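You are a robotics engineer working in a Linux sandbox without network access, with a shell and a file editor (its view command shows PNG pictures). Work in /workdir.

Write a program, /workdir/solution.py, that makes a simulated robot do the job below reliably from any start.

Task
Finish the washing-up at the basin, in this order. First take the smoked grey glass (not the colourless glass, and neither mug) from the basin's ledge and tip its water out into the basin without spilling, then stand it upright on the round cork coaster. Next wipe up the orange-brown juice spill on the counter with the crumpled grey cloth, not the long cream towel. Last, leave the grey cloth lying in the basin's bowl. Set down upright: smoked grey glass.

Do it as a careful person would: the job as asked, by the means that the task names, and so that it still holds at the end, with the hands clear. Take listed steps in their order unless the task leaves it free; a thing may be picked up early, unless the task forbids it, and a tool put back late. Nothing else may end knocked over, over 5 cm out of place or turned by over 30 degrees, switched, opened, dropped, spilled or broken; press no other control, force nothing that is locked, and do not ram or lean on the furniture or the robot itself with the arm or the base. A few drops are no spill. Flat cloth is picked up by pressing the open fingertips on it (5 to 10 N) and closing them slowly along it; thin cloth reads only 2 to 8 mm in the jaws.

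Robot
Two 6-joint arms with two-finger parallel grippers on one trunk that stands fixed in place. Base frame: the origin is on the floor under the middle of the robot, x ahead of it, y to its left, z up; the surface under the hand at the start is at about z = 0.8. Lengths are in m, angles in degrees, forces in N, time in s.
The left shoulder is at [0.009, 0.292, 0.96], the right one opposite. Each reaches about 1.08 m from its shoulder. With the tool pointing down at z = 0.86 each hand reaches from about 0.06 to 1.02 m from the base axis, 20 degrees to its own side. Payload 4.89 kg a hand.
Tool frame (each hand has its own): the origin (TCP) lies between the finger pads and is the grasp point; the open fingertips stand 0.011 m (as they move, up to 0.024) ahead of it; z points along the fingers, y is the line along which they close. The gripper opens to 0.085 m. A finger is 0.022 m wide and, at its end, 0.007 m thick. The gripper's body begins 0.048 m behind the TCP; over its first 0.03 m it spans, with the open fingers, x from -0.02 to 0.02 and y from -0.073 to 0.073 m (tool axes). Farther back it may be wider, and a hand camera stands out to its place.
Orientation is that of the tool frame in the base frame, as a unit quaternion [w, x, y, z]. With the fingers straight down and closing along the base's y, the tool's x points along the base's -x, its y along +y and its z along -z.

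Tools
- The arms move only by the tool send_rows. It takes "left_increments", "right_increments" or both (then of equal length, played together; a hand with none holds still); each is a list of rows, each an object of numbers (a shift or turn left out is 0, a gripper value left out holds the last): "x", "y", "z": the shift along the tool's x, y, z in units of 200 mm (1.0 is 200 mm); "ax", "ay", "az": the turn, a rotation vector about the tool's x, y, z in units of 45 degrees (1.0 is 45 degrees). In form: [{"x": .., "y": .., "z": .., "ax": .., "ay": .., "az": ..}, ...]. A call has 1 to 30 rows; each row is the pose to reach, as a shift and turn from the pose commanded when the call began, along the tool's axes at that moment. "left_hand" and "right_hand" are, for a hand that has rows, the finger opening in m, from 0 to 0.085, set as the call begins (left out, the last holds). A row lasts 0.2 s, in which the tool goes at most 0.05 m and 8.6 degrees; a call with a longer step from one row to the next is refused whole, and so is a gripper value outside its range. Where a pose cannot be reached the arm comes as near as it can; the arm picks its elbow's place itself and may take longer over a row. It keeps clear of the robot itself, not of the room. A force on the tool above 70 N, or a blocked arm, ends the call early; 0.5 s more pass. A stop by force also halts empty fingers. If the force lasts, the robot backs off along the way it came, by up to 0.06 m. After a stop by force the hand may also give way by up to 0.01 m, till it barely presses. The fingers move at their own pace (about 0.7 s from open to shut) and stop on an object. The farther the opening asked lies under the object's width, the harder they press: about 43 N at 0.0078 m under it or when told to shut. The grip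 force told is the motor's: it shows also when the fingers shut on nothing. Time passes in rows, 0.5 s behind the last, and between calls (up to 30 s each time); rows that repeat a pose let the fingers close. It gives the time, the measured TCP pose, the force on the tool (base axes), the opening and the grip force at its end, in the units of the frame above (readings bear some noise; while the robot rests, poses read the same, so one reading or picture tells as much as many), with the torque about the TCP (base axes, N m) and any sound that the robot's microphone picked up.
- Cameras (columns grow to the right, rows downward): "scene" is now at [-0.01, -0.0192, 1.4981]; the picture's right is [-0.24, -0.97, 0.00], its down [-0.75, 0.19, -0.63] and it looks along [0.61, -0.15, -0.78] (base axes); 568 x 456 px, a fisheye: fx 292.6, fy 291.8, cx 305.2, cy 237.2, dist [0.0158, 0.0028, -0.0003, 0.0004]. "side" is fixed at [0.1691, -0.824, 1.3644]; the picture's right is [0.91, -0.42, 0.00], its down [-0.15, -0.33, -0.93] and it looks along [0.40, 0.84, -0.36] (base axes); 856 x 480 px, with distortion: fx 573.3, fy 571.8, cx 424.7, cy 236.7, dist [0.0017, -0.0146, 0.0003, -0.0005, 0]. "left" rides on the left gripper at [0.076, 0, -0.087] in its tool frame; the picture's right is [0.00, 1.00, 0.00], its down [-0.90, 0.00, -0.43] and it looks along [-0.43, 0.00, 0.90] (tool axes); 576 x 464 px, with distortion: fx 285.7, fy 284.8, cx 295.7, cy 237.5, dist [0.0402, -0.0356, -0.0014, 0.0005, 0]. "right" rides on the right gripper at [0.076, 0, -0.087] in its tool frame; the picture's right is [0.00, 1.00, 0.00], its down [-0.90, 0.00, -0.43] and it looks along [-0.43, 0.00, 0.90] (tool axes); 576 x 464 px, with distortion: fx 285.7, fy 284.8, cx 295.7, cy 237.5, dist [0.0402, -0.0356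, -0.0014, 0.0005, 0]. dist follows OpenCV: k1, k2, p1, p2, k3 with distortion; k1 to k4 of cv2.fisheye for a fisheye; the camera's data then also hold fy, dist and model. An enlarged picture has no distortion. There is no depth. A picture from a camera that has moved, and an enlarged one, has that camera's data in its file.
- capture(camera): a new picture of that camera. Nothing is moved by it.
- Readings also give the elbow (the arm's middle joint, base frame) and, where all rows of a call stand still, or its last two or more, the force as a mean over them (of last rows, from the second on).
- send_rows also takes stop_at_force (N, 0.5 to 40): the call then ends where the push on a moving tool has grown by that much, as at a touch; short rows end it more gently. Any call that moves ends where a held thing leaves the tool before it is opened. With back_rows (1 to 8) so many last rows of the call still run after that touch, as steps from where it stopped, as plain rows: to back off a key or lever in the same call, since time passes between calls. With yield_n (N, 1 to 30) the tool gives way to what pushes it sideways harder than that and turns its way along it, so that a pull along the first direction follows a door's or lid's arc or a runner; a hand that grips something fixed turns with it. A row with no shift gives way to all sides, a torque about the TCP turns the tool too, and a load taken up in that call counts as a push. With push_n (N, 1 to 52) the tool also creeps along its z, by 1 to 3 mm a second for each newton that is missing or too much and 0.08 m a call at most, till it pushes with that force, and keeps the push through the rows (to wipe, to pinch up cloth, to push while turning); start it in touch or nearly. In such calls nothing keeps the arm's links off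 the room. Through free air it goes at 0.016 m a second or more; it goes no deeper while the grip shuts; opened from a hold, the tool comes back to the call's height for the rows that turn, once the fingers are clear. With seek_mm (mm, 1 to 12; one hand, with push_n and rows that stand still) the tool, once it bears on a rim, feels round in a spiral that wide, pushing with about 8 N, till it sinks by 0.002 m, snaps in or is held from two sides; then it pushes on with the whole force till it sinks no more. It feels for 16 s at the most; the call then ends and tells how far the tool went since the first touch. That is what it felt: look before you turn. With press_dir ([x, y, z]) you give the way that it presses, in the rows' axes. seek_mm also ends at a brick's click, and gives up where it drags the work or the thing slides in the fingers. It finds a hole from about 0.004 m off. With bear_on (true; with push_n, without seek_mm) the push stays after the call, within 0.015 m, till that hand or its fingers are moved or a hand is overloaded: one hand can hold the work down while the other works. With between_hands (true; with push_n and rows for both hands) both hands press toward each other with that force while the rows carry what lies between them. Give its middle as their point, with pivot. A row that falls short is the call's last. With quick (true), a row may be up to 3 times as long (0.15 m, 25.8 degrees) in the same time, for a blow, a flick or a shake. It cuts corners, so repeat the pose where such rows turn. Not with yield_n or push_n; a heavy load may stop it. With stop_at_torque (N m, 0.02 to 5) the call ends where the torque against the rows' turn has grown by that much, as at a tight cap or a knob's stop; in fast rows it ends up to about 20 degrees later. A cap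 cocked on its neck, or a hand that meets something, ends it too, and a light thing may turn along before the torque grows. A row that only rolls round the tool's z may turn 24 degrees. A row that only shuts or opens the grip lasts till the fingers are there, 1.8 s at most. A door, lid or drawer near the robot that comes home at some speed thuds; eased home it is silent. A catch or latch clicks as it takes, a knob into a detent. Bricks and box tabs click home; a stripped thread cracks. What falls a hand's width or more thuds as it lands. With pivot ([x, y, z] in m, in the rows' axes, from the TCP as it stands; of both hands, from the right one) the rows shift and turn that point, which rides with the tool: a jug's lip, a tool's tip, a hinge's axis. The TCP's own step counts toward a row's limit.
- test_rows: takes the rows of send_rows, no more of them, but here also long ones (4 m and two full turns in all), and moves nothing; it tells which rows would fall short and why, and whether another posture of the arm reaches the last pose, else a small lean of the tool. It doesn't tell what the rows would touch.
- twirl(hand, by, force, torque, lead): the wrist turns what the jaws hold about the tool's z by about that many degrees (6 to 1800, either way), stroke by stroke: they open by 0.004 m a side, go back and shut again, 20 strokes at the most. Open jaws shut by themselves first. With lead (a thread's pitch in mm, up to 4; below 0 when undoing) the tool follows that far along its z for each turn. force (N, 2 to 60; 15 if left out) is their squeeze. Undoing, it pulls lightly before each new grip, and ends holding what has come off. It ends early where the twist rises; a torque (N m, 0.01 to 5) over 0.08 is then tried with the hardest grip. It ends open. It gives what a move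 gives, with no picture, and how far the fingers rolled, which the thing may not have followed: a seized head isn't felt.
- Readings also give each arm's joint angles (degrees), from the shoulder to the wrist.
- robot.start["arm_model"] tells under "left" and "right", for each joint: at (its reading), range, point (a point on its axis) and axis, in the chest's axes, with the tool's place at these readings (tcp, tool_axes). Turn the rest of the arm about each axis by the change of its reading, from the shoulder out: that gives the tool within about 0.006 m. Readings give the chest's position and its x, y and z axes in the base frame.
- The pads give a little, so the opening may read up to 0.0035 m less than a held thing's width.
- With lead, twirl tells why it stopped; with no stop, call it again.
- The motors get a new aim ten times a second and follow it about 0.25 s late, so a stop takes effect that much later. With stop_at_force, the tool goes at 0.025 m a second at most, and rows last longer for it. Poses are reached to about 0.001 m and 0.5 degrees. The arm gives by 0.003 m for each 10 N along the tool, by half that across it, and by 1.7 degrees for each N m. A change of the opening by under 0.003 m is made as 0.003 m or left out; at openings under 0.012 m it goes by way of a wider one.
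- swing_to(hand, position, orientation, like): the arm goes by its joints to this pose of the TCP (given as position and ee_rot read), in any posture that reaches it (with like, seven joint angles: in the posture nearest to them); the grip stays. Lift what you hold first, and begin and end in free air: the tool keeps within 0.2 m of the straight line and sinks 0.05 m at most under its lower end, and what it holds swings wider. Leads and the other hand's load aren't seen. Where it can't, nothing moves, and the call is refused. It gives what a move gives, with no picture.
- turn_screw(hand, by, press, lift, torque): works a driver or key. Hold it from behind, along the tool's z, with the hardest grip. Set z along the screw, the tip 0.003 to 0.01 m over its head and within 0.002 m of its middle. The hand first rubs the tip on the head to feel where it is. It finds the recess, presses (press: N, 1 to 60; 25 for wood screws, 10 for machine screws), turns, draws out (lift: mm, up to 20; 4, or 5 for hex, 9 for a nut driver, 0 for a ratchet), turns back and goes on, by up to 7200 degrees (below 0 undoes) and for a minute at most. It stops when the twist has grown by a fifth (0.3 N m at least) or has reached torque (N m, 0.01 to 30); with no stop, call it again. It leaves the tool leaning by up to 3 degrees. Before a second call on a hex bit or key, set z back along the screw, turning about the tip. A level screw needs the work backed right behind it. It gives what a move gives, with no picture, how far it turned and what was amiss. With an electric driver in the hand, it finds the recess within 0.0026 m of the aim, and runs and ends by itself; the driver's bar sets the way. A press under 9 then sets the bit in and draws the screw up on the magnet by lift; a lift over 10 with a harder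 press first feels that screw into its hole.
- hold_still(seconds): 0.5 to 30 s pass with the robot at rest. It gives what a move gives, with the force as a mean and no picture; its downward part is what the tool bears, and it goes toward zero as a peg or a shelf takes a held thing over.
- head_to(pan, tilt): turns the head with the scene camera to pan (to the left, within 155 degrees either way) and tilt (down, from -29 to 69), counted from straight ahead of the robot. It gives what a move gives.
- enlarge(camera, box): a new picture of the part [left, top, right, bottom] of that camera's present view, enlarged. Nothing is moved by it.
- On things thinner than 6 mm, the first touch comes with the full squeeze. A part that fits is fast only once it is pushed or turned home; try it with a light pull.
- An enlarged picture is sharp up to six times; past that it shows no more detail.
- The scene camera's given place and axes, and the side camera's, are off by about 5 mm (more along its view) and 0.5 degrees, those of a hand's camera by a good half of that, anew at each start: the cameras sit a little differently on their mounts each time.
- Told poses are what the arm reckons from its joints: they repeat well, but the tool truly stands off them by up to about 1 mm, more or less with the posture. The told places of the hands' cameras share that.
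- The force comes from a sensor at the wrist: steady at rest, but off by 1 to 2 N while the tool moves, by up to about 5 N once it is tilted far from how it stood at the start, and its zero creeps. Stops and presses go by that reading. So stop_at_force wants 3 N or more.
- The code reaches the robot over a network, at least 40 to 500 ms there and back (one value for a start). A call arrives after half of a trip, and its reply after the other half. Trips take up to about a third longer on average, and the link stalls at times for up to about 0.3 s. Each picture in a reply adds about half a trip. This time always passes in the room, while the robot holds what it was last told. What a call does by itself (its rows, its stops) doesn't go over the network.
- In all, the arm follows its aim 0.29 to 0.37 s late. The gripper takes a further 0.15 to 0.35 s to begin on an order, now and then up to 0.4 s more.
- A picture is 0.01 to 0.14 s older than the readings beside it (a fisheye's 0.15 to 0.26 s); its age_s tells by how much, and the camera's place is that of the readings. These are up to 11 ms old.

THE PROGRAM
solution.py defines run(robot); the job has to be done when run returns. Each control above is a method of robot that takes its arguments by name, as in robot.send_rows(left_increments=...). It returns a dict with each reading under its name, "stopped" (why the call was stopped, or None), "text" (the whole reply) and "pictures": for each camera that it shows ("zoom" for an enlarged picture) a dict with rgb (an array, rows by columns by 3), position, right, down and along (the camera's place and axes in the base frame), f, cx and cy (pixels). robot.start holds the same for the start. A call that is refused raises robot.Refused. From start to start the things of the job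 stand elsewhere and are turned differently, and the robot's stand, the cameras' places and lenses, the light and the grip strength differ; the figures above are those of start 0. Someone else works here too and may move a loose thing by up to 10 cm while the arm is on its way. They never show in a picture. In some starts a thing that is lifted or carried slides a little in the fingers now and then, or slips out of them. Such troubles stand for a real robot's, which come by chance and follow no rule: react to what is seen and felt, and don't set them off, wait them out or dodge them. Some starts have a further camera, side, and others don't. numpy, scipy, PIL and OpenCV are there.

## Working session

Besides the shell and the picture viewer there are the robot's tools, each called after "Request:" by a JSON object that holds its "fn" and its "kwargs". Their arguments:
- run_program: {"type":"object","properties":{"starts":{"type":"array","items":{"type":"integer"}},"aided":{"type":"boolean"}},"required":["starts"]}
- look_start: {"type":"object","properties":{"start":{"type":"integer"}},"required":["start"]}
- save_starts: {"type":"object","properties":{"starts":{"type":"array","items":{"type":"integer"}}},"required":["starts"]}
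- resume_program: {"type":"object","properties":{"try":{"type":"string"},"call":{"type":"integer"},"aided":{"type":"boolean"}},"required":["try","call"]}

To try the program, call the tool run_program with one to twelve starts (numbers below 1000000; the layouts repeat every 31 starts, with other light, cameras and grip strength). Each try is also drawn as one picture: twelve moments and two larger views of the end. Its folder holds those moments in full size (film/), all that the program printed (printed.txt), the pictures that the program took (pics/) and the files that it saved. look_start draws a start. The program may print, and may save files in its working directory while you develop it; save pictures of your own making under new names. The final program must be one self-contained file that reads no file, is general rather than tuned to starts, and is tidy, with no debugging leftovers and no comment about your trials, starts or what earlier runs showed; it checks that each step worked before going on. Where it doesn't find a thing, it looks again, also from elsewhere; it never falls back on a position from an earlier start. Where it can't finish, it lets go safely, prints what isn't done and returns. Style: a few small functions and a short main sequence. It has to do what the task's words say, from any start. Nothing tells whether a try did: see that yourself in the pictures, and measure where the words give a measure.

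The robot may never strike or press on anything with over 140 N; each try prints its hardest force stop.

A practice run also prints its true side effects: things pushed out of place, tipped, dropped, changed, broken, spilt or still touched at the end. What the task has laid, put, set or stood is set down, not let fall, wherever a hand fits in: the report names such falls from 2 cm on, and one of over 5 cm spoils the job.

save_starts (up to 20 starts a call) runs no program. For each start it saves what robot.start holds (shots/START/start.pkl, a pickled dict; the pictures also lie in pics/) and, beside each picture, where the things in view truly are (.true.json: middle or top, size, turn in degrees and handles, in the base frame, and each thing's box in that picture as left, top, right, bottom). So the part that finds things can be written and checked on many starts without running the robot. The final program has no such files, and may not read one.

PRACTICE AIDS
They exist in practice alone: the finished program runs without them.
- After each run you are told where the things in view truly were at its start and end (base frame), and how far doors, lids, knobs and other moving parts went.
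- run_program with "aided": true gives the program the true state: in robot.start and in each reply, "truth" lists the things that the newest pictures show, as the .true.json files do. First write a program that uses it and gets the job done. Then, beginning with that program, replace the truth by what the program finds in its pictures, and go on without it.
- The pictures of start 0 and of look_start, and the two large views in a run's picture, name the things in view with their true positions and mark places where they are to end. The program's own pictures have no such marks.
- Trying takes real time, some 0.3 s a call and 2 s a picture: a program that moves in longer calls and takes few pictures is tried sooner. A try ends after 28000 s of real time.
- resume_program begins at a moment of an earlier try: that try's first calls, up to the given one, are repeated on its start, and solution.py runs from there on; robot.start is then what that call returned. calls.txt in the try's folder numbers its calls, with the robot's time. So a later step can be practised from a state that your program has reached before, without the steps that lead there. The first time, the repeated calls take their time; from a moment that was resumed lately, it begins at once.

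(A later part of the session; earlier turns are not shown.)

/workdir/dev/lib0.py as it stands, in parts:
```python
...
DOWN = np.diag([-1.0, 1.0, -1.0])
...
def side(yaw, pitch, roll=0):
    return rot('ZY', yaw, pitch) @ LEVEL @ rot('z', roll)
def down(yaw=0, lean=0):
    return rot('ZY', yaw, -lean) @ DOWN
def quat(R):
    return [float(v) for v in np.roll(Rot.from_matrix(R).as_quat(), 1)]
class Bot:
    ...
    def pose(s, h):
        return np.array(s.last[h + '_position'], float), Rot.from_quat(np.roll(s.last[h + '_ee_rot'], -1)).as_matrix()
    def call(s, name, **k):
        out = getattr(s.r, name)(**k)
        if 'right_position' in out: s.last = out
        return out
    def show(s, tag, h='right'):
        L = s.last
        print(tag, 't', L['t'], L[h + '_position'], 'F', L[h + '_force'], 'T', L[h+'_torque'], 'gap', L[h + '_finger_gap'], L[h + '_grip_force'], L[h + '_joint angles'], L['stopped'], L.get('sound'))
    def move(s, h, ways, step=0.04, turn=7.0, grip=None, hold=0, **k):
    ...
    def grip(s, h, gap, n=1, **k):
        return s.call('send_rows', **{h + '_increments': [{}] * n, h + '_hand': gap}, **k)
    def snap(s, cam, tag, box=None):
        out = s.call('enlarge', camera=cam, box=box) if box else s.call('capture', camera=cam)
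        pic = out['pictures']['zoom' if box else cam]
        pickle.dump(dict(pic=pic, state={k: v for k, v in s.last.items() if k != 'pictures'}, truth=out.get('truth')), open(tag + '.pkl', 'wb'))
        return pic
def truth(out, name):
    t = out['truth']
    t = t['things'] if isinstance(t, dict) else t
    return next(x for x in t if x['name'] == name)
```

```bash
cd /workdir; ls runs/003_start0 runs/003_start0/*/ | head -120 | tr '\n' ' '; cat runs/003_start0/printed.txt | cut -c1-330 | grep -v '^left_\|^chest' | head -90
```

```text
runs/003_start0: calls.txt film film.png left0.pkl left1.pkl left2.pkl p100.pkl p115.pkl p130.pkl p40.pkl p60.pkl p70.pkl p80.pkl p90.pkl pics printed.txt r0.pkl r1.pkl r1z.pkl r2.pkl r3.pkl r4.pkl r5.pkl r6.pkl r7.pkl r8.pkl r9.pkl scene0.pkl scene1.pkl scenez.pkl scenez2.pkl scenez3.pkl solution.py  runs/003_start0/film/: 00_0s.png 01_8s.png 02_14s.png 03_20s.png 04_25s.png 05_34s.png 06_45s.png 07_50s.png 08_59s.png 09_65s.png 10_72s.png 11_72s.png  runs/003_start0/pics/: 000_left.json 000_left.png 000_right.json 000_right.png 000_scene.json 000_scene.png 000_side.json 000_side.png 005_scene.json 005_scene.png 006_zoom.json 006_zoom.png 007_left.json 007_left.png 008_right.json 008_right.png 010_right.json 010_right.png 011_zoom.json 011_zoom.png 013_right.json 013_right.png 016_right.json 016_right.png 018_right.json 018_right.png 019_zoom.json 019_zoom.png 023_right.json 023_right.png 027_right.json 027_right.png 030_right.json 030_right.png 032_right.json 032_right.png 035_right.json 035_right.png 037_right.json 037_right.png 038_zoom.json 038_zoom.png 041_right.json 041_right.png 043_right.json 043_right.png 046_right.json 046_right.png 048_right.json 048_right.png 051_right.json 051_right.png 054_right.json 054_right.png 055_left.json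 055_left.png 056_scene.json 056_scene.png 061_right.json 061_right.png 062_left.json 062_left.png [{'name': 'smoked glass', 'centre': [1.004, -0.125, 0.966], 'size': [0.08, 0.078, 0.087], 'yaw': -90.0, 'tilt': 0, 'foot_top_z': [0.922, 1.009]}, {'name': 'basin', 'centre': [0.831, 0.05, 0.861], 'size': [0.5, 0.434, 0.122], 'yaw': -90.0, 'tilt': 0, 'foot_top_z': [0.8, 0.922]}, {'name': 'coaster', 'centre': [0.376, 0.332, 0.803]
t: 3.0
right_position: [0.5189, -0.2122, 1.1992]
right_ee_rot: [0.0, 0.0, 1.0, 0.0]
right_force: [-0.4, 0.2, -0.1]
right_torque: [-0.02, -0.05, 0.0]
right_finger_gap: 0.0852
right_grip_force: 0.0
right_joint angles: [8.9, -0.3, 0.0, 82.0, 81.7, 90.0, 9.0]
right_elbow: [0.0569, -0.4131, 1.3851]
left joints allow a turn about the tool's z of: [130.0, -210.0]
head pan, tilt: [-14.2, 51.0]
['stopped', 'text', 't', 'left_position', 'left_ee_rot', 'left_force', 'left_torque', 'left_finger_gap', 'left_grip_force', 'left_joint angles', 'left_elbow', 'right_position', 'right_ee_rot', 'right_force', 'right_torque', 'right_finger_gap', 'right_grip_force', 'right_joint angles', 'right_elbow', "left joints allow a turn abo
t: 4.3
right_position: [0.5188, -0.2122, 1.1992]
right_ee_rot: [0.0, 0.0, 1.0, 0.0]
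right_force: [-0.2, 0.2, -0.4]
right_torque: [-0.02, -0.03, 0.0]
right_finger_gap: 0.0852
right_grip_force: 0.0
right_joint angles: [8.9, -0.3, 0.0, 82.0, 81.7, 90.0, 9.0]
right_elbow: [0.0569, -0.4131, 1.3851]
head pan, tilt: [0.0, 42.0]
['stopped', 'text', 't', 'left_position', 'left_ee_rot', 'left_force', 'left_torque', 'left_finger_gap', 'left_grip_force', 'left_joint angles', 'left_elbow', 'right_position', 'right_ee_rot', 'right_force', 'right_torque', 'right_finger_gap', 'right_grip_force', 'right_joint angles', 'right_elbow', 'chest position', 'chest axes
t: 8.1
right_position: [0.6, -0.2999, 1.15]
right_ee_rot: [-0.108, 0.78, 0.14, 0.601]
right_force: [0.6, 1.7, -1.4]
right_torque: [-0.01, -0.14, -0.16]
right_finger_gap: 0.0852
right_grip_force: 0.1
right_joint angles: [-17.6, -8.0, 0.0, 109.0, -7.5, -53.6, -11.2]
right_elbow: [0.0061, -0.395, 1.381]
head pan, tilt: [0.0, 42.0]
a t 11.0 [0.8139, -0.186, 1.0484] F [-0.1, 2.1, -1.4] T [-0.02, -0.17, -0.26] gap 0.0852 0.0 [3.4, 27.4, 0.0, 81.9, 3.9, -76.8, -3.6] None None
b t 12.8 [0.8896, -0.1611, 0.9823] F [-0.3, 1.8, -1.2] T [-0.02, -0.15, -0.21] gap 0.0852 0.0 [5.0, 40.3, 0.0, 77.1, 22.2, -77.6, -1.0] None None
b t 14.1 [0.938, -0.1456, 0.978] F [-0.2, 1.8, -1.5] T [0.02, -0.19, -0.2] gap 0.0852 0.1 [6.0, 47.3, 0.0, 65.1, 17.0, -78.6, -1.1] None None
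c t 17.8 [1.0003, -0.1261, 0.9721] F [-0.1, 1.5, -2.1] T [0.05, -0.27, -0.17] gap 0.0852 0.1 [7.0, 57.9, 0.0, 46.0, 9.0, -79.7, -1.0] None None
grip t 20.5 [1.0003, -0.1264, 0.9723] F [-0.3, 1.9, -1.9] T [0.04, -0.26, -0.23] gap 0.0748 42.6 [7.0, 57.8, 0.0, 46.1, 9.1, -79.7, -1.1] None None
t: 20.5
right_position: [1.0003, -0.1264, 0.9723]
right_ee_rot: [-0.101, 0.727, 0.113, 0.669]
right_force: [-0.3, 1.9, -1.9]
right_mean force: [-0.3, 1.58, -1.73]
right_torque: [0.04, -0.26, -0.23]
right_finger_gap: 0.0748
right_grip_force: 42.6
right_joint angles: [7.0, 57.8, 0.0, 46.1, 9.1, -79.7, -1.1]
right_elbow: [0.416, -0.3689, 1.186]
right joints allow a turn about the tool's z of: [170.0, -170.0]
head pan, tilt: [0.0, 42.0]
lift t 22.7 [0.995, -0.1273, 0.9876] F [-0.3, 1.4, -4.2] T [0.05, -0.2, -0.17] gap 0.0748 42.7 [7.1, 56.3, 0.0, 46.4, 7.3, -80.3, -1.0] None None
pour0 t 29.3 [0.7956, -0.0092, 0.9942] F [-0.1, 2.0, -4.7] T [0.05, -0.28, -0.21] gap 0.0748 41.9 [21.2, 37.1, 0.0, 81.0, 23.1, -93.9, 0.2] None None
roll40 t 33.9 [0.7952, -0.0104, 0.9956] F [0.0, 1.8, -4.2] T [0.06, -0.17, -0.2] gap 0.0748 42.3 [21.1, 36.9, 0.0, 81.2, 23.2, -93.7, -39.7] None None
roll60 t 37.0 [0.7952, -0.0099, 0.9941] F [-0.3, 1.6, -4.0] T [0.04, -0.18, -0.19] gap 0.0748 42.3 [21.2, 37.0, 0.0, 81.2, 23.3, -94.0, -59.6] None None
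roll70 t 39.6 [0.7943, -0.0099, 0.9952] F [-0.3, 1.8, -3.3] T [0.03, -0.1, -0.22] gap 0.0748 42.0 [21.0, 36.8, 0.0, 81.2, 22.8, -93.4, -69.9] None None
roll80 t 42.1 [0.7953, -0.0101, 0.9955] F [-0.1, 1.8, -3.3] T [0.04, -0.15, -0.19] gap 0.0748 41.8 [21.1, 36.9, 0.0, 81.1, 23.2, -93.8, -79.4] None None
t: 42.1
right_position: [0.7953, -0.0101, 0.9955]
right_ee_rot: [0.351, 0.488, 0.551, 0.579]
right_force: [-0.1, 1.8, -3.3]
right_mean force: [-0.04, 1.81, -3.38]
right_torque: [0.04, -0.15, -0.19]
right_finger_gap: 0.0748
right_grip_force: 41.8
right_joint angles: [21.1, 36.9, 0.0, 81.1, 23.2, -93.8, -79.4]
right_elbow: [0.2962, -0.3221, 1.3002]
right joints allow a turn about the tool's z of: [250.0, -90.0]
head pan, tilt: [0.0, 42.0]
roll90 t 44.9 [0.7946, -0.0098, 0.9952] F [0.2, 2.1, -3.2] T [0.05, -0.15, -0.22] gap 0.0748 41.3 [21.0, 36.9, 0.0, 81.0, 22.5, -93.6, -89.9] None None
roll100 t 47.5 [0.7948, -0.0099, 0.9948] F [-0.5, 1.7, -3.8] T [0.08, -0.25, -0.2] gap 0.0748 41.5 [21.1, 36.9, 0.0, 81.2, 23.3, -93.8, -99.5] None None
roll115 t 50.4 [0.7951, -0.0099, 0.9948] F [0.1, 1.9, -3.6] T [0.06, -0.21, -0.2] gap 0.0748 42.0 [21.1, 37.0, 0.0, 81.0, 22.9, -93.9, -114.5] None None
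roll130 t 53.4 [0.7955, -0.0101, 0.9949] F [-0.4, 1.5, -4.0] T [0.07, -0.27, -0.15] gap 0.0748 41.8 [20.9, 36.9, 0.0, 81.0, 22.6, -93.3, -129.9] None None
back t 58.8 [0.7948, -0.0104, 0.9951] F [0.2, 1.7, -3.9] T [0.05, -0.27, -0.17] gap 0.0748 42.3 [21.0, 36.9, 0.0, 81.2, 23.2, -93.7, 0.3] None None
hover t 65.3 [0.3757, 0.3298, 0.8762] F [-0.5, 1.7, -2.3] T [0.04, -0.05, -0.09] gap 0.0748 42.4 [53.6, 42.5, 0.0, 92.2, 39.5, -76.3, -1.4] None None
down t 68.3 [0.375, 0.3303, 0.8561] F [0.6, 2.2, 0.8] T [0.05, -0.05, 0.0] gap 0.0748 41.4 [53.8, 44.6, 0.0, 92.6, 42.7, -76.8, -1.2] stopped in row 9 (right hand): the force on the tool changed by as much as was asked; the commanded pose now lies on the row's line, as far along as the tool got None
open t 69.8 [0.375, 0.3303, 0.8562] F [-0.1, 1.6, -0.4] T [0.05, -0.04, -0.03] gap 0.0848 0.0 [53.8, 44.6, 0.0, 92.6, 42.3, -76.7, -0.8] None None
away t 71.8 [0.3439, 0.256, 0.8629] F [0.4, 1.3, -0.5] T [0.07, -0.02, 0.03] gap 0.0852 0.2 [51.5, 36.5, 0.0, 107.5, 48.6, -74.6, -1.3] None None
```

View /workdir/runs/003_start0/film.png

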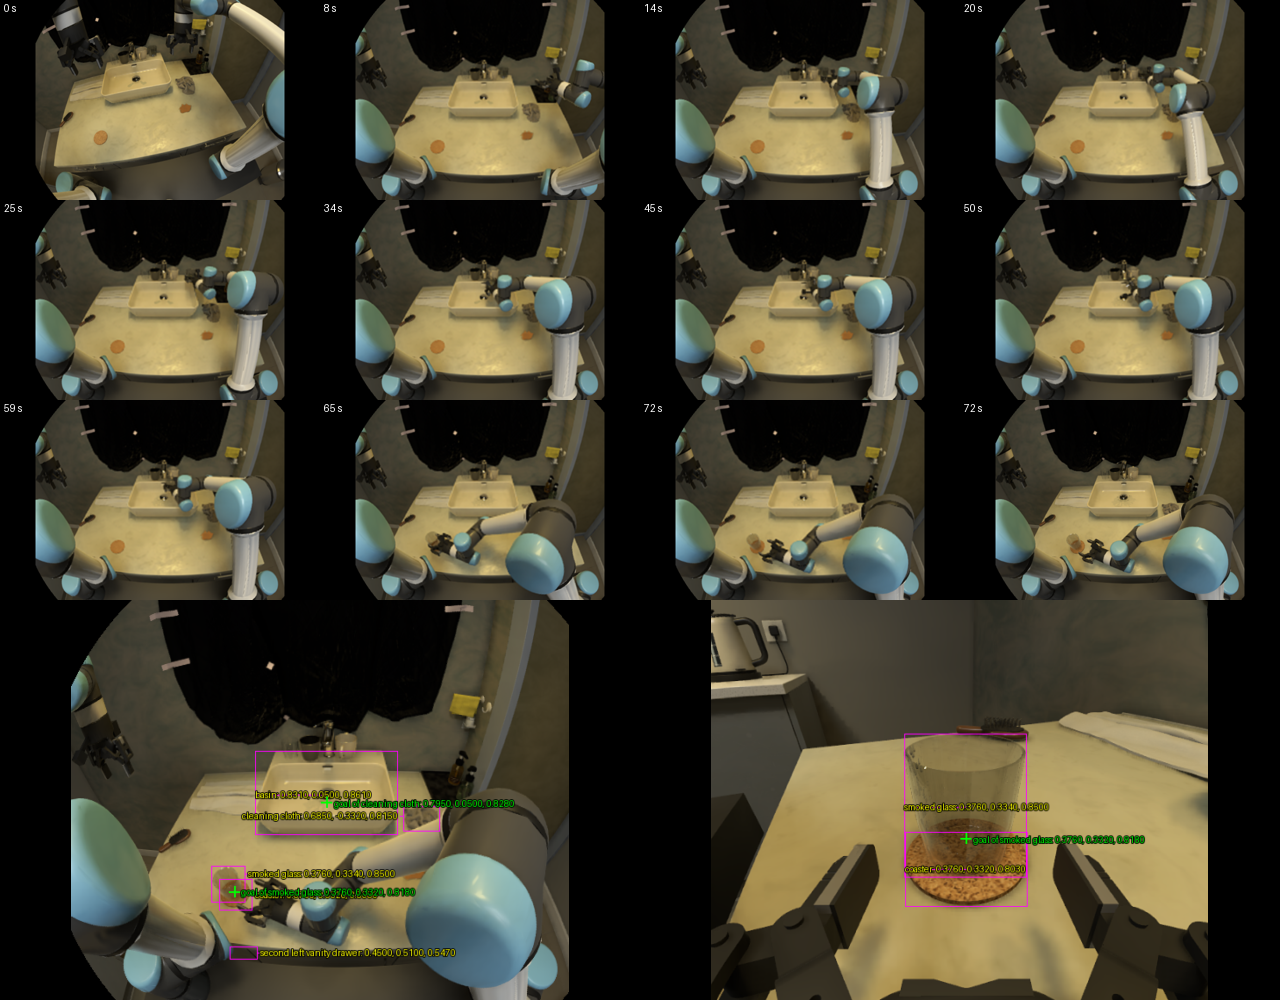

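```bash
cd /workdir; cat > dev/mont.py <<'E'
import sys,pickle,numpy as np
from PIL import Image,ImageDraw
def load(f):
    if f.endswith('.pkl'): return Image.fromarray(pickle.load(open(f,'rb'))['pic']['rgb'])
    return Image.open(f).convert('RGB')
def mont(ims,out,cols=3,w=520,labels=None,gamma=1.0):
    ims=[Image.fromarray(i) if isinstance(i,np.ndarray) else i for i in ims]
    h=int(w*ims[0].size[1]/ims[0].size[0]);rows=-(-len(ims)//cols)
    W=Image.new('RGB',(w*cols,h*rows))
    for i,im in enumerate(ims):
        s=min(w/im.size[0],h/im.size[1]);im=im.resize((int(im.size[0]*s),int(im.size[1]*s)),Image.BICUBIC)
        if gamma!=1: im=im.point(lambda v:255*(v/255)**gamma)
        if labels: ImageDraw.Draw(im).text((3,3),str(labels[i]),fill=(0,255,255))
        W.paste(im,(w*(i%cols),h*(i//cols)))
    W.save(out)
if __name__=='__main__':
    cols,w=int(sys.argv[1]),int(sys.argv[2]);fs=sys.argv[3:]
    mont([load(f) for f in fs],'/workdir/pics/a.png',cols,w,[f[-28:] for f in fs],0.75)
E
cd runs/003_start0; python3 ../../dev/mont.py 3 520 r0.pkl r1.pkl r1z.pkl r2.pkl r3.pkl r4.pkl scenez.pkl left0.pkl left1.pkl; cp ../../pics/a.png ../../pics/b.png;  python3 ../../dev/mont.py 4 400 r6.pkl p40.pkl p60.pkl p70.pkl p80.pkl p90.pkl p100.pkl p130.pkl r7.pkl r8.pkl scenez3.pkl left2.pkl; cat pics/006_zoom.json; python3 -c "
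from PIL import Image; print(Image.open('pics/006_zoom.png').size,Image.open('pics/011_zoom.png').size)"
```

```text
{"position": [0.0003, 0.0, 1.511], "right": [0.0008, -1.0, 0.0], "down": [-0.6691, -0.0005, -0.7432], "along": [0.7432, 0.0006, -0.6691], "f": 880.5, "cx": 249.2, "cy": 541.1, "age_s": 0.217}(568, 568) (576, 461)
```

View /workdir/pics/b.png

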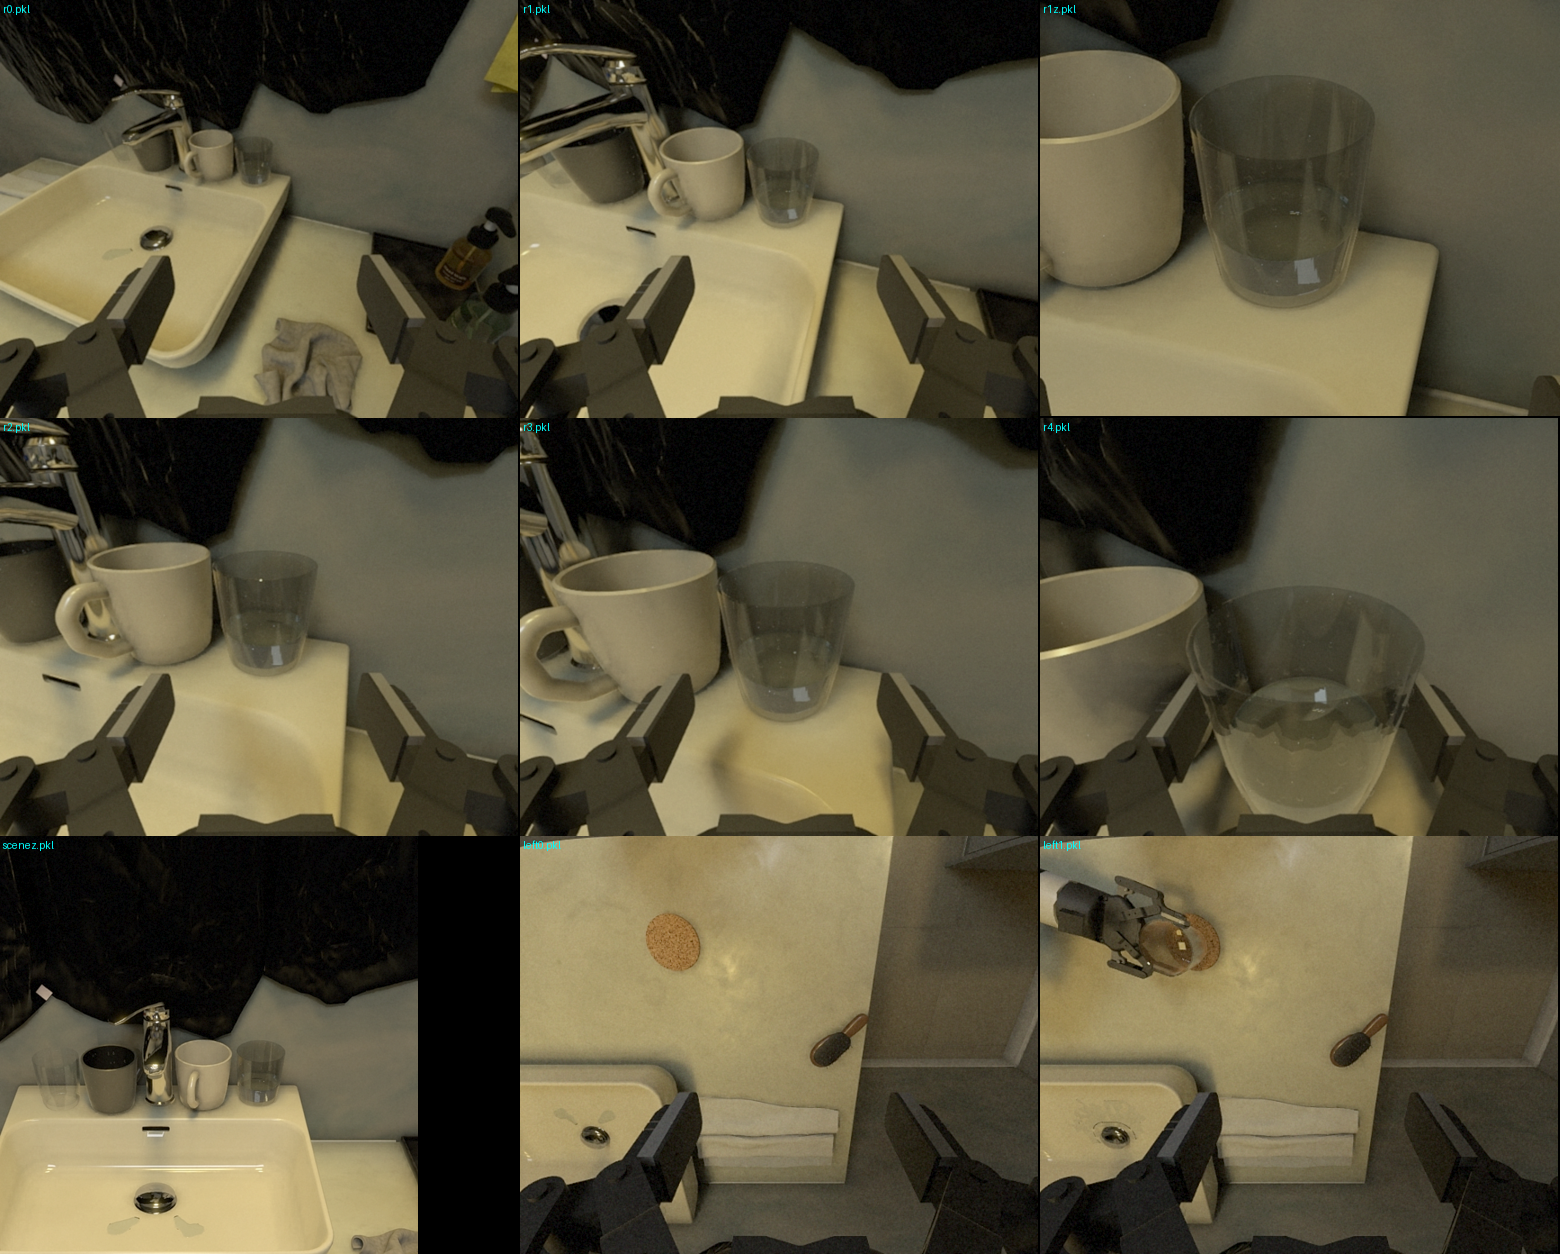

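View /workdir/pics/a.png

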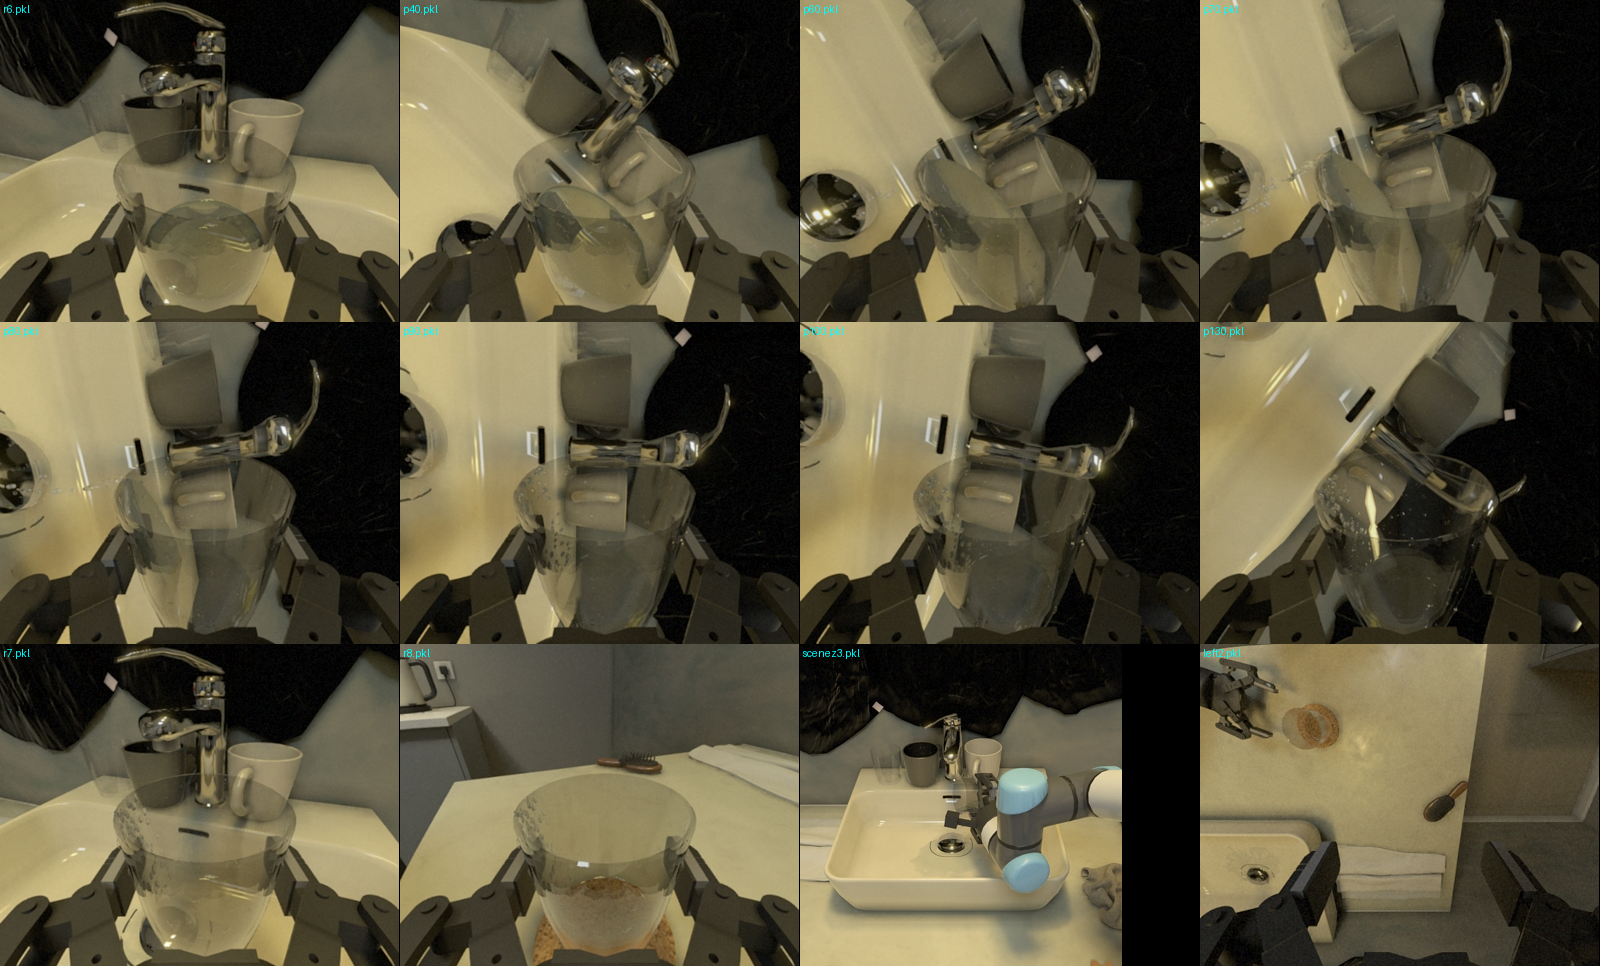

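```bash
cd /workdir; tail -3 runs/003_start0/calls.txt | cut -c1-200; cat > dev/vis0.py <<'E'
import cv2
def project(pic, pts):
    d = np.asarray(pts, float) - pic['position']
    x, y, z = d @ pic['right'], d @ pic['down'], d @ pic['along']
    k = pic.get('dist'); f = pic['f']; fy = pic.get('fy', f)
    if pic.get('model') == 'fisheye':
        r = np.hypot(x, y) + 1e-12; a = np.arctan2(r, z)
        s = a * (1 + k[0] * a**2 + k[1] * a**4 + k[2] * a**6 + k[3] * a**8) / r
        u, v, ok = x * s, y * s, a < 1.3
    else:
        u, v = x / np.maximum(z, 1e-6), y / np.maximum(z, 1e-6); r2 = u * u + v * v; ok = z > 0
        if k is not None:
            ok &= r2 < 2; s = 1 + k[0] * r2 + k[1] * r2**2 + k[4] * r2**3
            u, v = u * s + 2 * k[2] * u * v + k[3] * (r2 + 2 * u * u), v * s + k[2] * (r2 + 2 * v * v) + 2 * k[3] * u * v
    return np.where(ok[..., None], np.stack([pic['cx'] + f * u, pic['cy'] + fy * v], -1), -1e4)
def plan(pic, z, x0, x1, y0, y1, res=0.002):
    X, Y = np.meshgrid(np.arange(x1, x0, -res), np.arange(y1, y0, -res), indexing='ij')
    uv = project(pic, np.stack([X, Y, X * 0 + z], -1)).astype(np.float32)
    return cv2.remap(pic['rgb'], uv[..., 0], uv[..., 1], cv2.INTER_LINEAR), X, Y
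E
cat > dev/t1.py <<'E'
import sys;sys.path.insert(0,'dev')
exec(open('dev/lib0.py').read());exec(open('dev/vis0.py').read())
from mont import mont
for s in range(31):
    d=pickle.load(open(f'shots/{s}/start.pkl','rb'))
    im,X,Y=plan(d['pictures']['right'],0.8,0.2,0.8,-0.5,0.0)
    im=im.astype(float)+1;m=((im[...,0]/im[...,1])>1.45)&(im[...,0]>50)
    n,l,st,ce=cv2.connectedComponentsWithStats(m.astype(np.uint8))
    if n<2: print(s,'none');continue
    k=1+st[1:,4].argmax();mm=l==k
    print(s,round(X[mm].mean(),3),round(Y[mm].mean(),3),'size',round(np.ptp(X[mm]),3),round(np.ptp(Y[mm]),3),'area cm2',mm.sum()*0.04,im[mm].mean(0).round())
E
python3 dev/t1.py
```

```text
49 71.8 s send_rows
50 71.9 s capture
51 72.0 s capture
0 0.469 -0.255 size 0.064 0.076 area cm2 30.68 [101.  67.  29.]
1 0.469 -0.155 size 0.064 0.074 area cm2 29.2 [109.  73.  31.]
2 0.471 -0.155 size 0.058 0.074 area cm2 30.76 [98. 66. 29.]
3 0.474 -0.15 size 0.066 0.08 area cm2 26.96 [118.  78.  35.]
4 0.477 -0.207 size 0.06 0.074 area cm2 33.36 [107.  70.  30.]
5 0.476 -0.151 size 0.062 0.072 area cm2 28.88 [175. 118.  56.]
6 0.472 -0.154 size 0.064 0.078 area cm2 34.12 [113.  74.  30.]
7 0.484 -0.204 size 0.066 0.082 area cm2 19.400000000000002 [117.  77.  34.]
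8 0.475 -0.155 size 0.064 0.08 area cm2 36.68 [136.  87.  37.]
9 0.468 -0.08 size 0.05 0.042 area cm2 8.24 [121.  82.  34.]
10 0.467 -0.154 size 0.066 0.08 area cm2 37.480000000000004 [116.  74.  32.]
11 0.472 -0.156 size 0.064 0.084 area cm2 32.56 [102.  67.  26.]
12 0.477 -0.226 size 0.024 0.016 area cm2 1.6400000000000001 [120.  82.  37.]
13 0.471 -0.158 size 0.058 0.076 area cm2 30.28 [125.  82.  33.]
14 0.477 -0.16 size 0.06 0.076 area cm2 19.32 [108.  72.  32.]
15 0.47 -0.156 size 0.062 0.078 area cm2 32.32 [122.  79.  34.]
16 0.467 -0.148 size 0.066 0.082 area cm2 38.4 [106.  68.  28.]
17 0.476 -0.103 size 0.066 0.084 area cm2 36.44 [139.  90.  38.]
18 0.476 -0.1 size 0.068 0.084 area cm2 26.36 [132.  86.  39.]
19 0.467 -0.151 size 0.06 0.074 area cm2 31.88 [109.  73.  33.]
20 0.472 -0.206 size 0.06 0.072 area cm2 23.080000000000002 [135.  91.  41.]
21 0.476 -0.203 size 0.066 0.082 area cm2 28.0 [124.  82.  37.]
22 0.476 -0.152 size 0.06 0.074 area cm2 31.76 [114.  76.  33.]
23 0.475 -0.158 size 0.062 0.08 area cm2 20.12 [125.  83.  34.]
24 0.474 -0.153 size 0.062 0.078 area cm2 31.720000000000002 [134.  88.  39.]
25 0.472 -0.154 size 0.062 0.076 area cm2 34.2 [105.  68.  29.]
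26 0.525 -0.228 size 0.036 0.028 area cm2 5.5600000000000005 [91. 62. 26.]
27 0.473 -0.103 size 0.064 0.08 area cm2 35.4 [127.  82.  36.]
28 0.473 -0.157 size 0.062 0.074 area cm2 25.92 [115.  77.  33.]
29 0.472 -0.154 size 0.058 0.076 area cm2 17.92 [117.  79.  35.]
30 0.47 -0.097 size 0.05 0.078 area cm2 17.240000000000002 [106.  72.  29.]
```

```bash
cd /workdir; cat > dev/e2.py <<'E'
def cl(b, tag):
    o = b.call('capture', camera='scene')
    try:
        t = truth(o, 'cleaning cloth'); print('   cloth', tag, t['centre'], t['corners'], t['top_z'], t['lies_open'])
    except StopIteration: print('no cloth')
def run(robot):
    b = Bot(robot)
    p, R = b.pose('right')
    b.move('right', [(p + [0, 0, 0.2], R), ((0.55, -0.25, 1.15), side(20, 15))]); b.show('up')
    o = b.call('swing_to', hand='right', position=[0.6, -0.33, 1.1], orientation=quat(DOWN), like=[0, 0, 0, 85, 80, 90, 0]); b.show('swung')
    b.snap('right', 'c0')
    c = np.array([0.685, -0.332]); s = np.array([0.471, -0.255]); bowl = np.array([0.795, 0.05])
    R = down(0)
    b.move('right', [((*c, 0.90), R)], hold=3); b.show('above'); b.snap('right', 'c1')
    b.move('right', [((*c, 0.805), R)], step=0.004, stop_at_force=5); b.show('touch'); b.snap('right', 'c2')
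    for g in (0.06, 0.04, 0.02, 0.0):
        b.grip('right', g, n=3, push_n=6); b.show('close')
    b.snap('right', 'c3')
    p, _ = b.pose('right')
    b.move('right', [(p + [0, 0, 0.15], R)], step=0.02, hold=3); b.show('lifted'); b.snap('right', 'c4'); cl(b, 'lifted'); b.snap('side', 'c4s')
    b.move('right', [((*s, 0.97), R)], step=0.03, hold=2); cl(b, 'over')
    b.move('right', [((*s, 0.87), R)], step=0.02)
    b.move('right', [((*s, 0.81), R)], step=0.004, stop_at_force=5); b.show('touch'); cl(b, 'down'); b.snap('side', 'c5s')
    z = b.pose('right')[0][2]
    for k in range(2):
        z = b.pose('right')[0][2]
        b.move('right', [((s[0] + dx, s[1] + dy, z), R) for dx, dy in [(-0.05, 0), (0.05, 0), (0, 0)]], step=0.012, push_n=8); b.show('wipe')
        p, _ = b.pose('right')
        b.move('right', [(p + [0, 0, 0.15], R), (p + [0.1, -0.1, 0.17], R)], step=0.025, hold=2); b.show('lifted'); cl(b, 'lifted'); b.snap('scene', 'w%d' % k, [330, 220, 450, 340])
        if k == 0:
            b.move('right', [((*s, 0.97), R), ((*s, 0.87), R)], step=0.03)
            b.move('right', [((*s, 0.81), R)], step=0.004, stop_at_force=5); b.show('touch')
    R = down(30, 20)
    B = bowl + [0, -0.04]
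    b.move('right', [((0.6, -0.3, 1.1), None), ((*B, 1.1), R)], step=0.03, hold=2); b.show('over bowl'); cl(b, 'over bowl'); b.snap('side', 'c6s')
    b.move('right', [((*B, 0.90), R)], step=0.02); cl(b, 'in')
    b.move('right', [((*B, 0.84), R)], step=0.004, stop_at_force=4); b.show('bowl touch'); cl(b, 'in')
    b.grip('right', 0.06, n=3)
    b.move('right', [((*B, 1.1), R)], step=0.02, hold=3); b.show('away'); cl(b, 'end'); b.snap('right', 'c7'); b.snap('side', 'c7s')
E
cat dev/lib0.py dev/e2.py > solution.py
```

```text
(no output)
```

Request:
{"fn": "resume_program", "kwargs": {"try": "003_start0", "call": 51, "aided": true}}

```text
start 0: the program ran to its end; ended at 150 s after 44 calls; force stops 0; side effects: none; picture: runs/004_start0/film.png
truly, at the start (base frame, m): smoked glass middle [1.004, -0.125, 0.966], turned -90.0 degrees; basin middle [0.831, 0.05, 0.861], turned -90.0 degrees; coaster middle [0.376, 0.332, 0.803], turned 151.0 degrees; cleaning cloth middle [0.685, -0.332, 0.815], its own corners [[0.628, -0.324, 0.822], [0.712, -0.346, 0.834], [0.745, -0.263, 0.804], [0.665, -0.257, 0.813]], 41% lying open; basin bowl top [0.795, 0.05, 0.828], turned -90.0 degrees
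truly, at the end (base frame, m): smoked glass middle [0.376, 0.334, 0.85], turned -40.0 degrees; basin middle [0.831, 0.05, 0.861], turned -90.0 degrees; coaster middle [0.376, 0.332, 0.803], turned 151.0 degrees; cleaning cloth middle [0.798, 0.019, 0.848], its own corners [[0.821, -0.052, 0.831], [0.863, -0.05, 0.831], [0.791, 0.044, 0.831], [0.746, 0.027, 0.83]], 35% lying open; basin bowl top [0.795, 0.05, 0.828], turned -90.0 degrees; tap lever middle [0.965, 0.067, 1.103], turned to -0.0 degrees (shut 0.0, open 24.0); tap heat collar middle [1.0, 0.045, 1.082], turned to -33.0 degrees (shut -45.0, open 45.0); mug middle [0.979, -0.024, 0.966], turned 164.0 degrees; mug middle [0.997, 0.113, 0.966], turned -40.0 degrees; pop-up plug middle [0.84, 0.05, 0.839], slid to -0.0 (shut 0.0, open 0.011); clear glass middle [0.987, 0.213, 0.965], turned -90.0 degrees
truly, parts that move: dish soap pump slides from 0 (shut) to 14 (open) mm: -0 at the start, -0 to -0 on the way, -0 at the end; tap heat collar turns from -45 (shut) to 45 (open) degrees: -33 at the start, -33 to -33 on the way, -33 at the end; tap lever turns from 0 (shut) to 24 (open) degrees: -0 at the start, -0 to -0 on the way, -0 at the end; pop-up plug slides from 0 (shut) to 11 (open) mm: -0 at the start, -0 to -0 on the way, -0 at the end; hand wash pump slides from 0 (shut) to 14 (open) mm: -0 at the start, -0 to -0 on the way, -0 at the end; top left vanity drawer slides from 0 (shut) to 465 (open) mm: 0 at the start, 0 to 0 on the way, 0 at the end; second left vanity drawer slides from 0 (shut) to 465 (open) mm: 0 at the start, 0 to 0 on the way, 0 at the end; top right vanity drawer slides from 0 (shut) to 465 (open) mm: 0 at the start, 0 to 0 on the way, 0 at the end
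h down [0.472, -0.246, 0.816] [[0.557, -0.281, 0.805], [0.535, -0.194, 0.816], [0.389, -0.206, 0.813], [0.396, -0.307, 0.813]] 0.852 0.31
wipe t 114.5 [0.4718, -0.2563, 0.8367] F [2.8, -0.4, 7.2] T [0.04, -0.05, 0.07] gap 0.0124 43.1 [4.2, 9.6, 0.0, 130.5, 140.1, 90.3, 4.1] None None
lifted t 118.3 [0.5715, -0.3566, 1.0028] F [-0.3, 0.1, -0.6] T [-0.03, -0.02, 0.06] gap 0.0124 42.7 [-8.0, 4.3, 0.0, 106.4, 110.4, 90.0, -7.7] None None
   cloth lifted [0.57, -0.352, 0.958] [[0.646, -0.382, 0.928], [0.606, -0.31, 0.907], [0.488, -0.331, 0.953], [0.502, -0.414, 0.93]] 1.013 0.21
touch t 124.1 [0.4711, -0.2548, 0.8391] F [0.6, 0.3, 3.1] T [0.02, 0.06, 0.03] gap 0.0124 42.6 [4.3, 9.2, 0.0, 130.4, 139.6, 90.0, 4.0] stopped in row 11 (right hand): the force on the tool changed by as much as was asked; the commanded pose now lies on the row's line, as far along as the tool got None
wipe t 128.7 [0.472, -0.2551, 0.836] F [2.8, -0.5, 8.0] T [0.06, -0.01, 0.07] gap 0.0124 42.7 [4.3, 9.7, 0.0, 130.6, 140.6, 90.0, 4.4] None None
lifted t 132.5 [0.5705, -0.3555, 1.0023] F [-0.2, 0.0, -1.0] T [-0.03, 0.0, 0.06] gap 0.0124 42.4 [-7.9, 4.1, 0.0, 106.8, 110.9, 90.0, -7.7] None None
   cloth lifted [0.571, -0.35, 0.957] [[0.646, -0.38, 0.928], [0.635, -0.33, 0.941], [0.506, -0.312, 0.939], [0.495, -0.387, 0.902]] 1.013 0.22
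over bowl t 137.4 [0.7963, 0.0099, 1.0996] F [-0.6, 0.0, -0.9] T [0.03, -0.07, -0.27] gap 0.012 42.7 [20.2, 39.9, 0.0, 49.0, 108.3, 86.5, -8.9] None None
   cloth over bowl [0.799, 0.014, 1.053] [[0.876, 0.008, 1.041], [0.807, 0.068, 1.011], [0.718, -0.011, 1.037], [0.773, -0.048, 0.985]] 1.112 0.18
   cloth in [0.798, 0.018, 0.863] [[0.881, 0.039, 0.845], [0.801, 0.082, 0.856], [0.708, -0.003, 0.847], [0.788, -0.067, 0.832]] 0.912 0.25
bowl touch t 143.6 [0.7949, 0.0096, 0.8701] F [0.2, 0.7, 2.0] T [0.0, -0.01, -0.25] gap 0.012 42.9 [20.2, 47.8, 0.0, 69.8, 137.5, 86.5, -9.6] stopped in row 11 (right hand): the force on the tool changed by as much as was asked; the commanded pose now lies on the row's line, as far along as the tool got None
   cloth in [0.797, 0.019, 0.848] [[0.882, 0.044, 0.84], [0.801, 0.091, 0.857], [0.705, 0.0, 0.837], [0.798, -0.069, 0.834]] 0.883 0.29
away t 149.8 [0.7949, 0.0113, 1.0997] F [0.1, 0.2, -0.8] T [-0.02, -0.01, -0.02] gap 0.0604 0.1 [20.5, 39.7, 0.0, 49.3, 108.8, 87.1, -9.1] None None
   cloth end [0.798, 0.019, 0.848] [[0.885, 0.036, 0.837], [0.807, 0.1, 0.844], [0.703, 0.012, 0.832], [0.788, -0.069, 0.832]] 0.891 0.35
```

```bash
cd /workdir; head -18 runs/004_start0/printed.txt | cut -c1-200; cd runs/004_start0;  python3 ../../dev/mont.py 4 400 c0.pkl c1.pkl c2.pkl c3.pkl c4.pkl c4s.pkl c5s.pkl w0.pkl w1.pkl c6s.pkl c7.pkl c7s.pkl
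```

```text
up t 76.8 [0.5503, -0.2489, 1.1517] F [0.1, 2.0, -1.1] T [-0.04, -0.12, -0.2] gap 0.0848 0.1 [-9.7, -14.4, 0.0, 113.5, -8.0, -61.1, -8.6] None None
swung t 80.7 [0.6001, -0.3294, 1.1003] F [0.5, 0.4, 0.1] T [-0.05, 0.08, 0.02] gap 0.0848 0.0 [-4.7, 5.5, 0.0, 90.5, 96.0, 89.9, -4.6] None None
above t 83.5 [0.6852, -0.3328, 0.8995] F [0.2, 0.0, 0.4] T [-0.01, 0.03, 0.02] gap 0.0848 0.0 [-4.4, 25.2, 0.0, 95.9, 121.2, 89.9, -4.2] None None
touch t 88.8 [0.6849, -0.3327, 0.8221] F [0.7, -0.4, 2.6] T [-0.03, 0.07, 0.01] gap 0.0852 0.5 [-4.0, 31.5, 0.0, 99.7, 131.3, 90.8, -4.2] stopped in row 23 (right hand): the force on the tool changed 
close t 91.0 [0.686, -0.3331, 0.8278] F [0.6, -2.2, 8.2] T [-0.33, 0.07, 0.03] gap 0.0607 3.2 [-4.0, 31.1, 0.0, 99.4, 130.8, 90.9, -4.2] None None
close t 93.6 [0.6859, -0.3333, 0.8323] F [0.9, -2.0, 6.9] T [-0.21, 0.03, 0.01] gap 0.0391 2.4 [-4.1, 30.7, 0.0, 99.4, 130.3, 90.7, -4.3] None None
close t 96.0 [0.685, -0.3326, 0.8341] F [1.1, -1.1, 5.6] T [-0.17, 0.02, 0.02] gap 0.0199 5.7 [-4.2, 30.5, 0.0, 99.2, 129.6, 90.4, -4.4] None None
close t 98.0 [0.6852, -0.3328, 0.8345] F [-0.6, -0.6, 6.6] T [-0.07, 0.05, 0.0] gap 0.0127 43.0 [-4.1, 30.4, 0.0, 99.3, 129.8, 90.5, -4.4] None None
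lifted t 101.2 [0.6849, -0.3334, 0.9824] F [0.1, -0.2, -0.9] T [0.01, 0.02, 0.02] gap 0.0124 43.1 [-4.5, 20.4, 0.0, 89.4, 109.6, 89.6, -4.4] None None
   cloth lifted [0.684, -0.326, 0.941] [[0.757, -0.363, 0.907], [0.733, -0.283, 0.891], [0.613, -0.286, 0.935], [0.608, -0.351, 0.902]] 0.993 0.23
   cloth over [0.471, -0.248, 0.926] [[0.544, -0.284, 0.894], [0.519, -0.205, 0.877], [0.394, -0.216, 0.916], [0.397, -0.272, 0.893]] 0.979 0.23
touch t 109.5 [0.4712, -0.2542, 0.8403] F [0.3, -0.2, 1.8] T [0.01, 0.02, 0.05] gap 0.0124 43.3 [4.2, 9.0, 0.0, 130.4, 139.5, 89.7, 4.2] stopped in row 11 (right hand): the force on the tool changed b
   cloth down [0.472, -0.246, 0.816] [[0.557, -0.281, 0.805], [0.535, -0.194, 0.816], [0.389, -0.206, 0.813], [0.396, -0.307, 0.813]] 0.852 0.31
wipe t 114.5 [0.4718, -0.2563, 0.8367] F [2.8, -0.4, 7.2] T [0.04, -0.05, 0.07] gap 0.0124 43.1 [4.2, 9.6, 0.0, 130.5, 140.1, 90.3, 4.1] None None
lifted t 118.3 [0.5715, -0.3566, 1.0028] F [-0.3, 0.1, -0.6] T [-0.03, -0.02, 0.06] gap 0.0124 42.7 [-8.0, 4.3, 0.0, 106.4, 110.4, 90.0, -7.7] None None
   cloth lifted [0.57, -0.352, 0.958] [[0.646, -0.382, 0.928], [0.606, -0.31, 0.907], [0.488, -0.331, 0.953], [0.502, -0.414, 0.93]] 1.013 0.21
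touch t 124.1 [0.4711, -0.2548, 0.8391] F [0.6, 0.3, 3.1] T [0.02, 0.06, 0.03] gap 0.0124 42.6 [4.3, 9.2, 0.0, 130.4, 139.6, 90.0, 4.0] stopped in row 11 (right hand): the force on the tool changed by
wipe t 128.7 [0.472, -0.2551, 0.836] F [2.8, -0.5, 8.0] T [0.06, -0.01, 0.07] gap 0.0124 42.7 [4.3, 9.7, 0.0, 130.6, 140.6, 90.0, 4.4] None None
```

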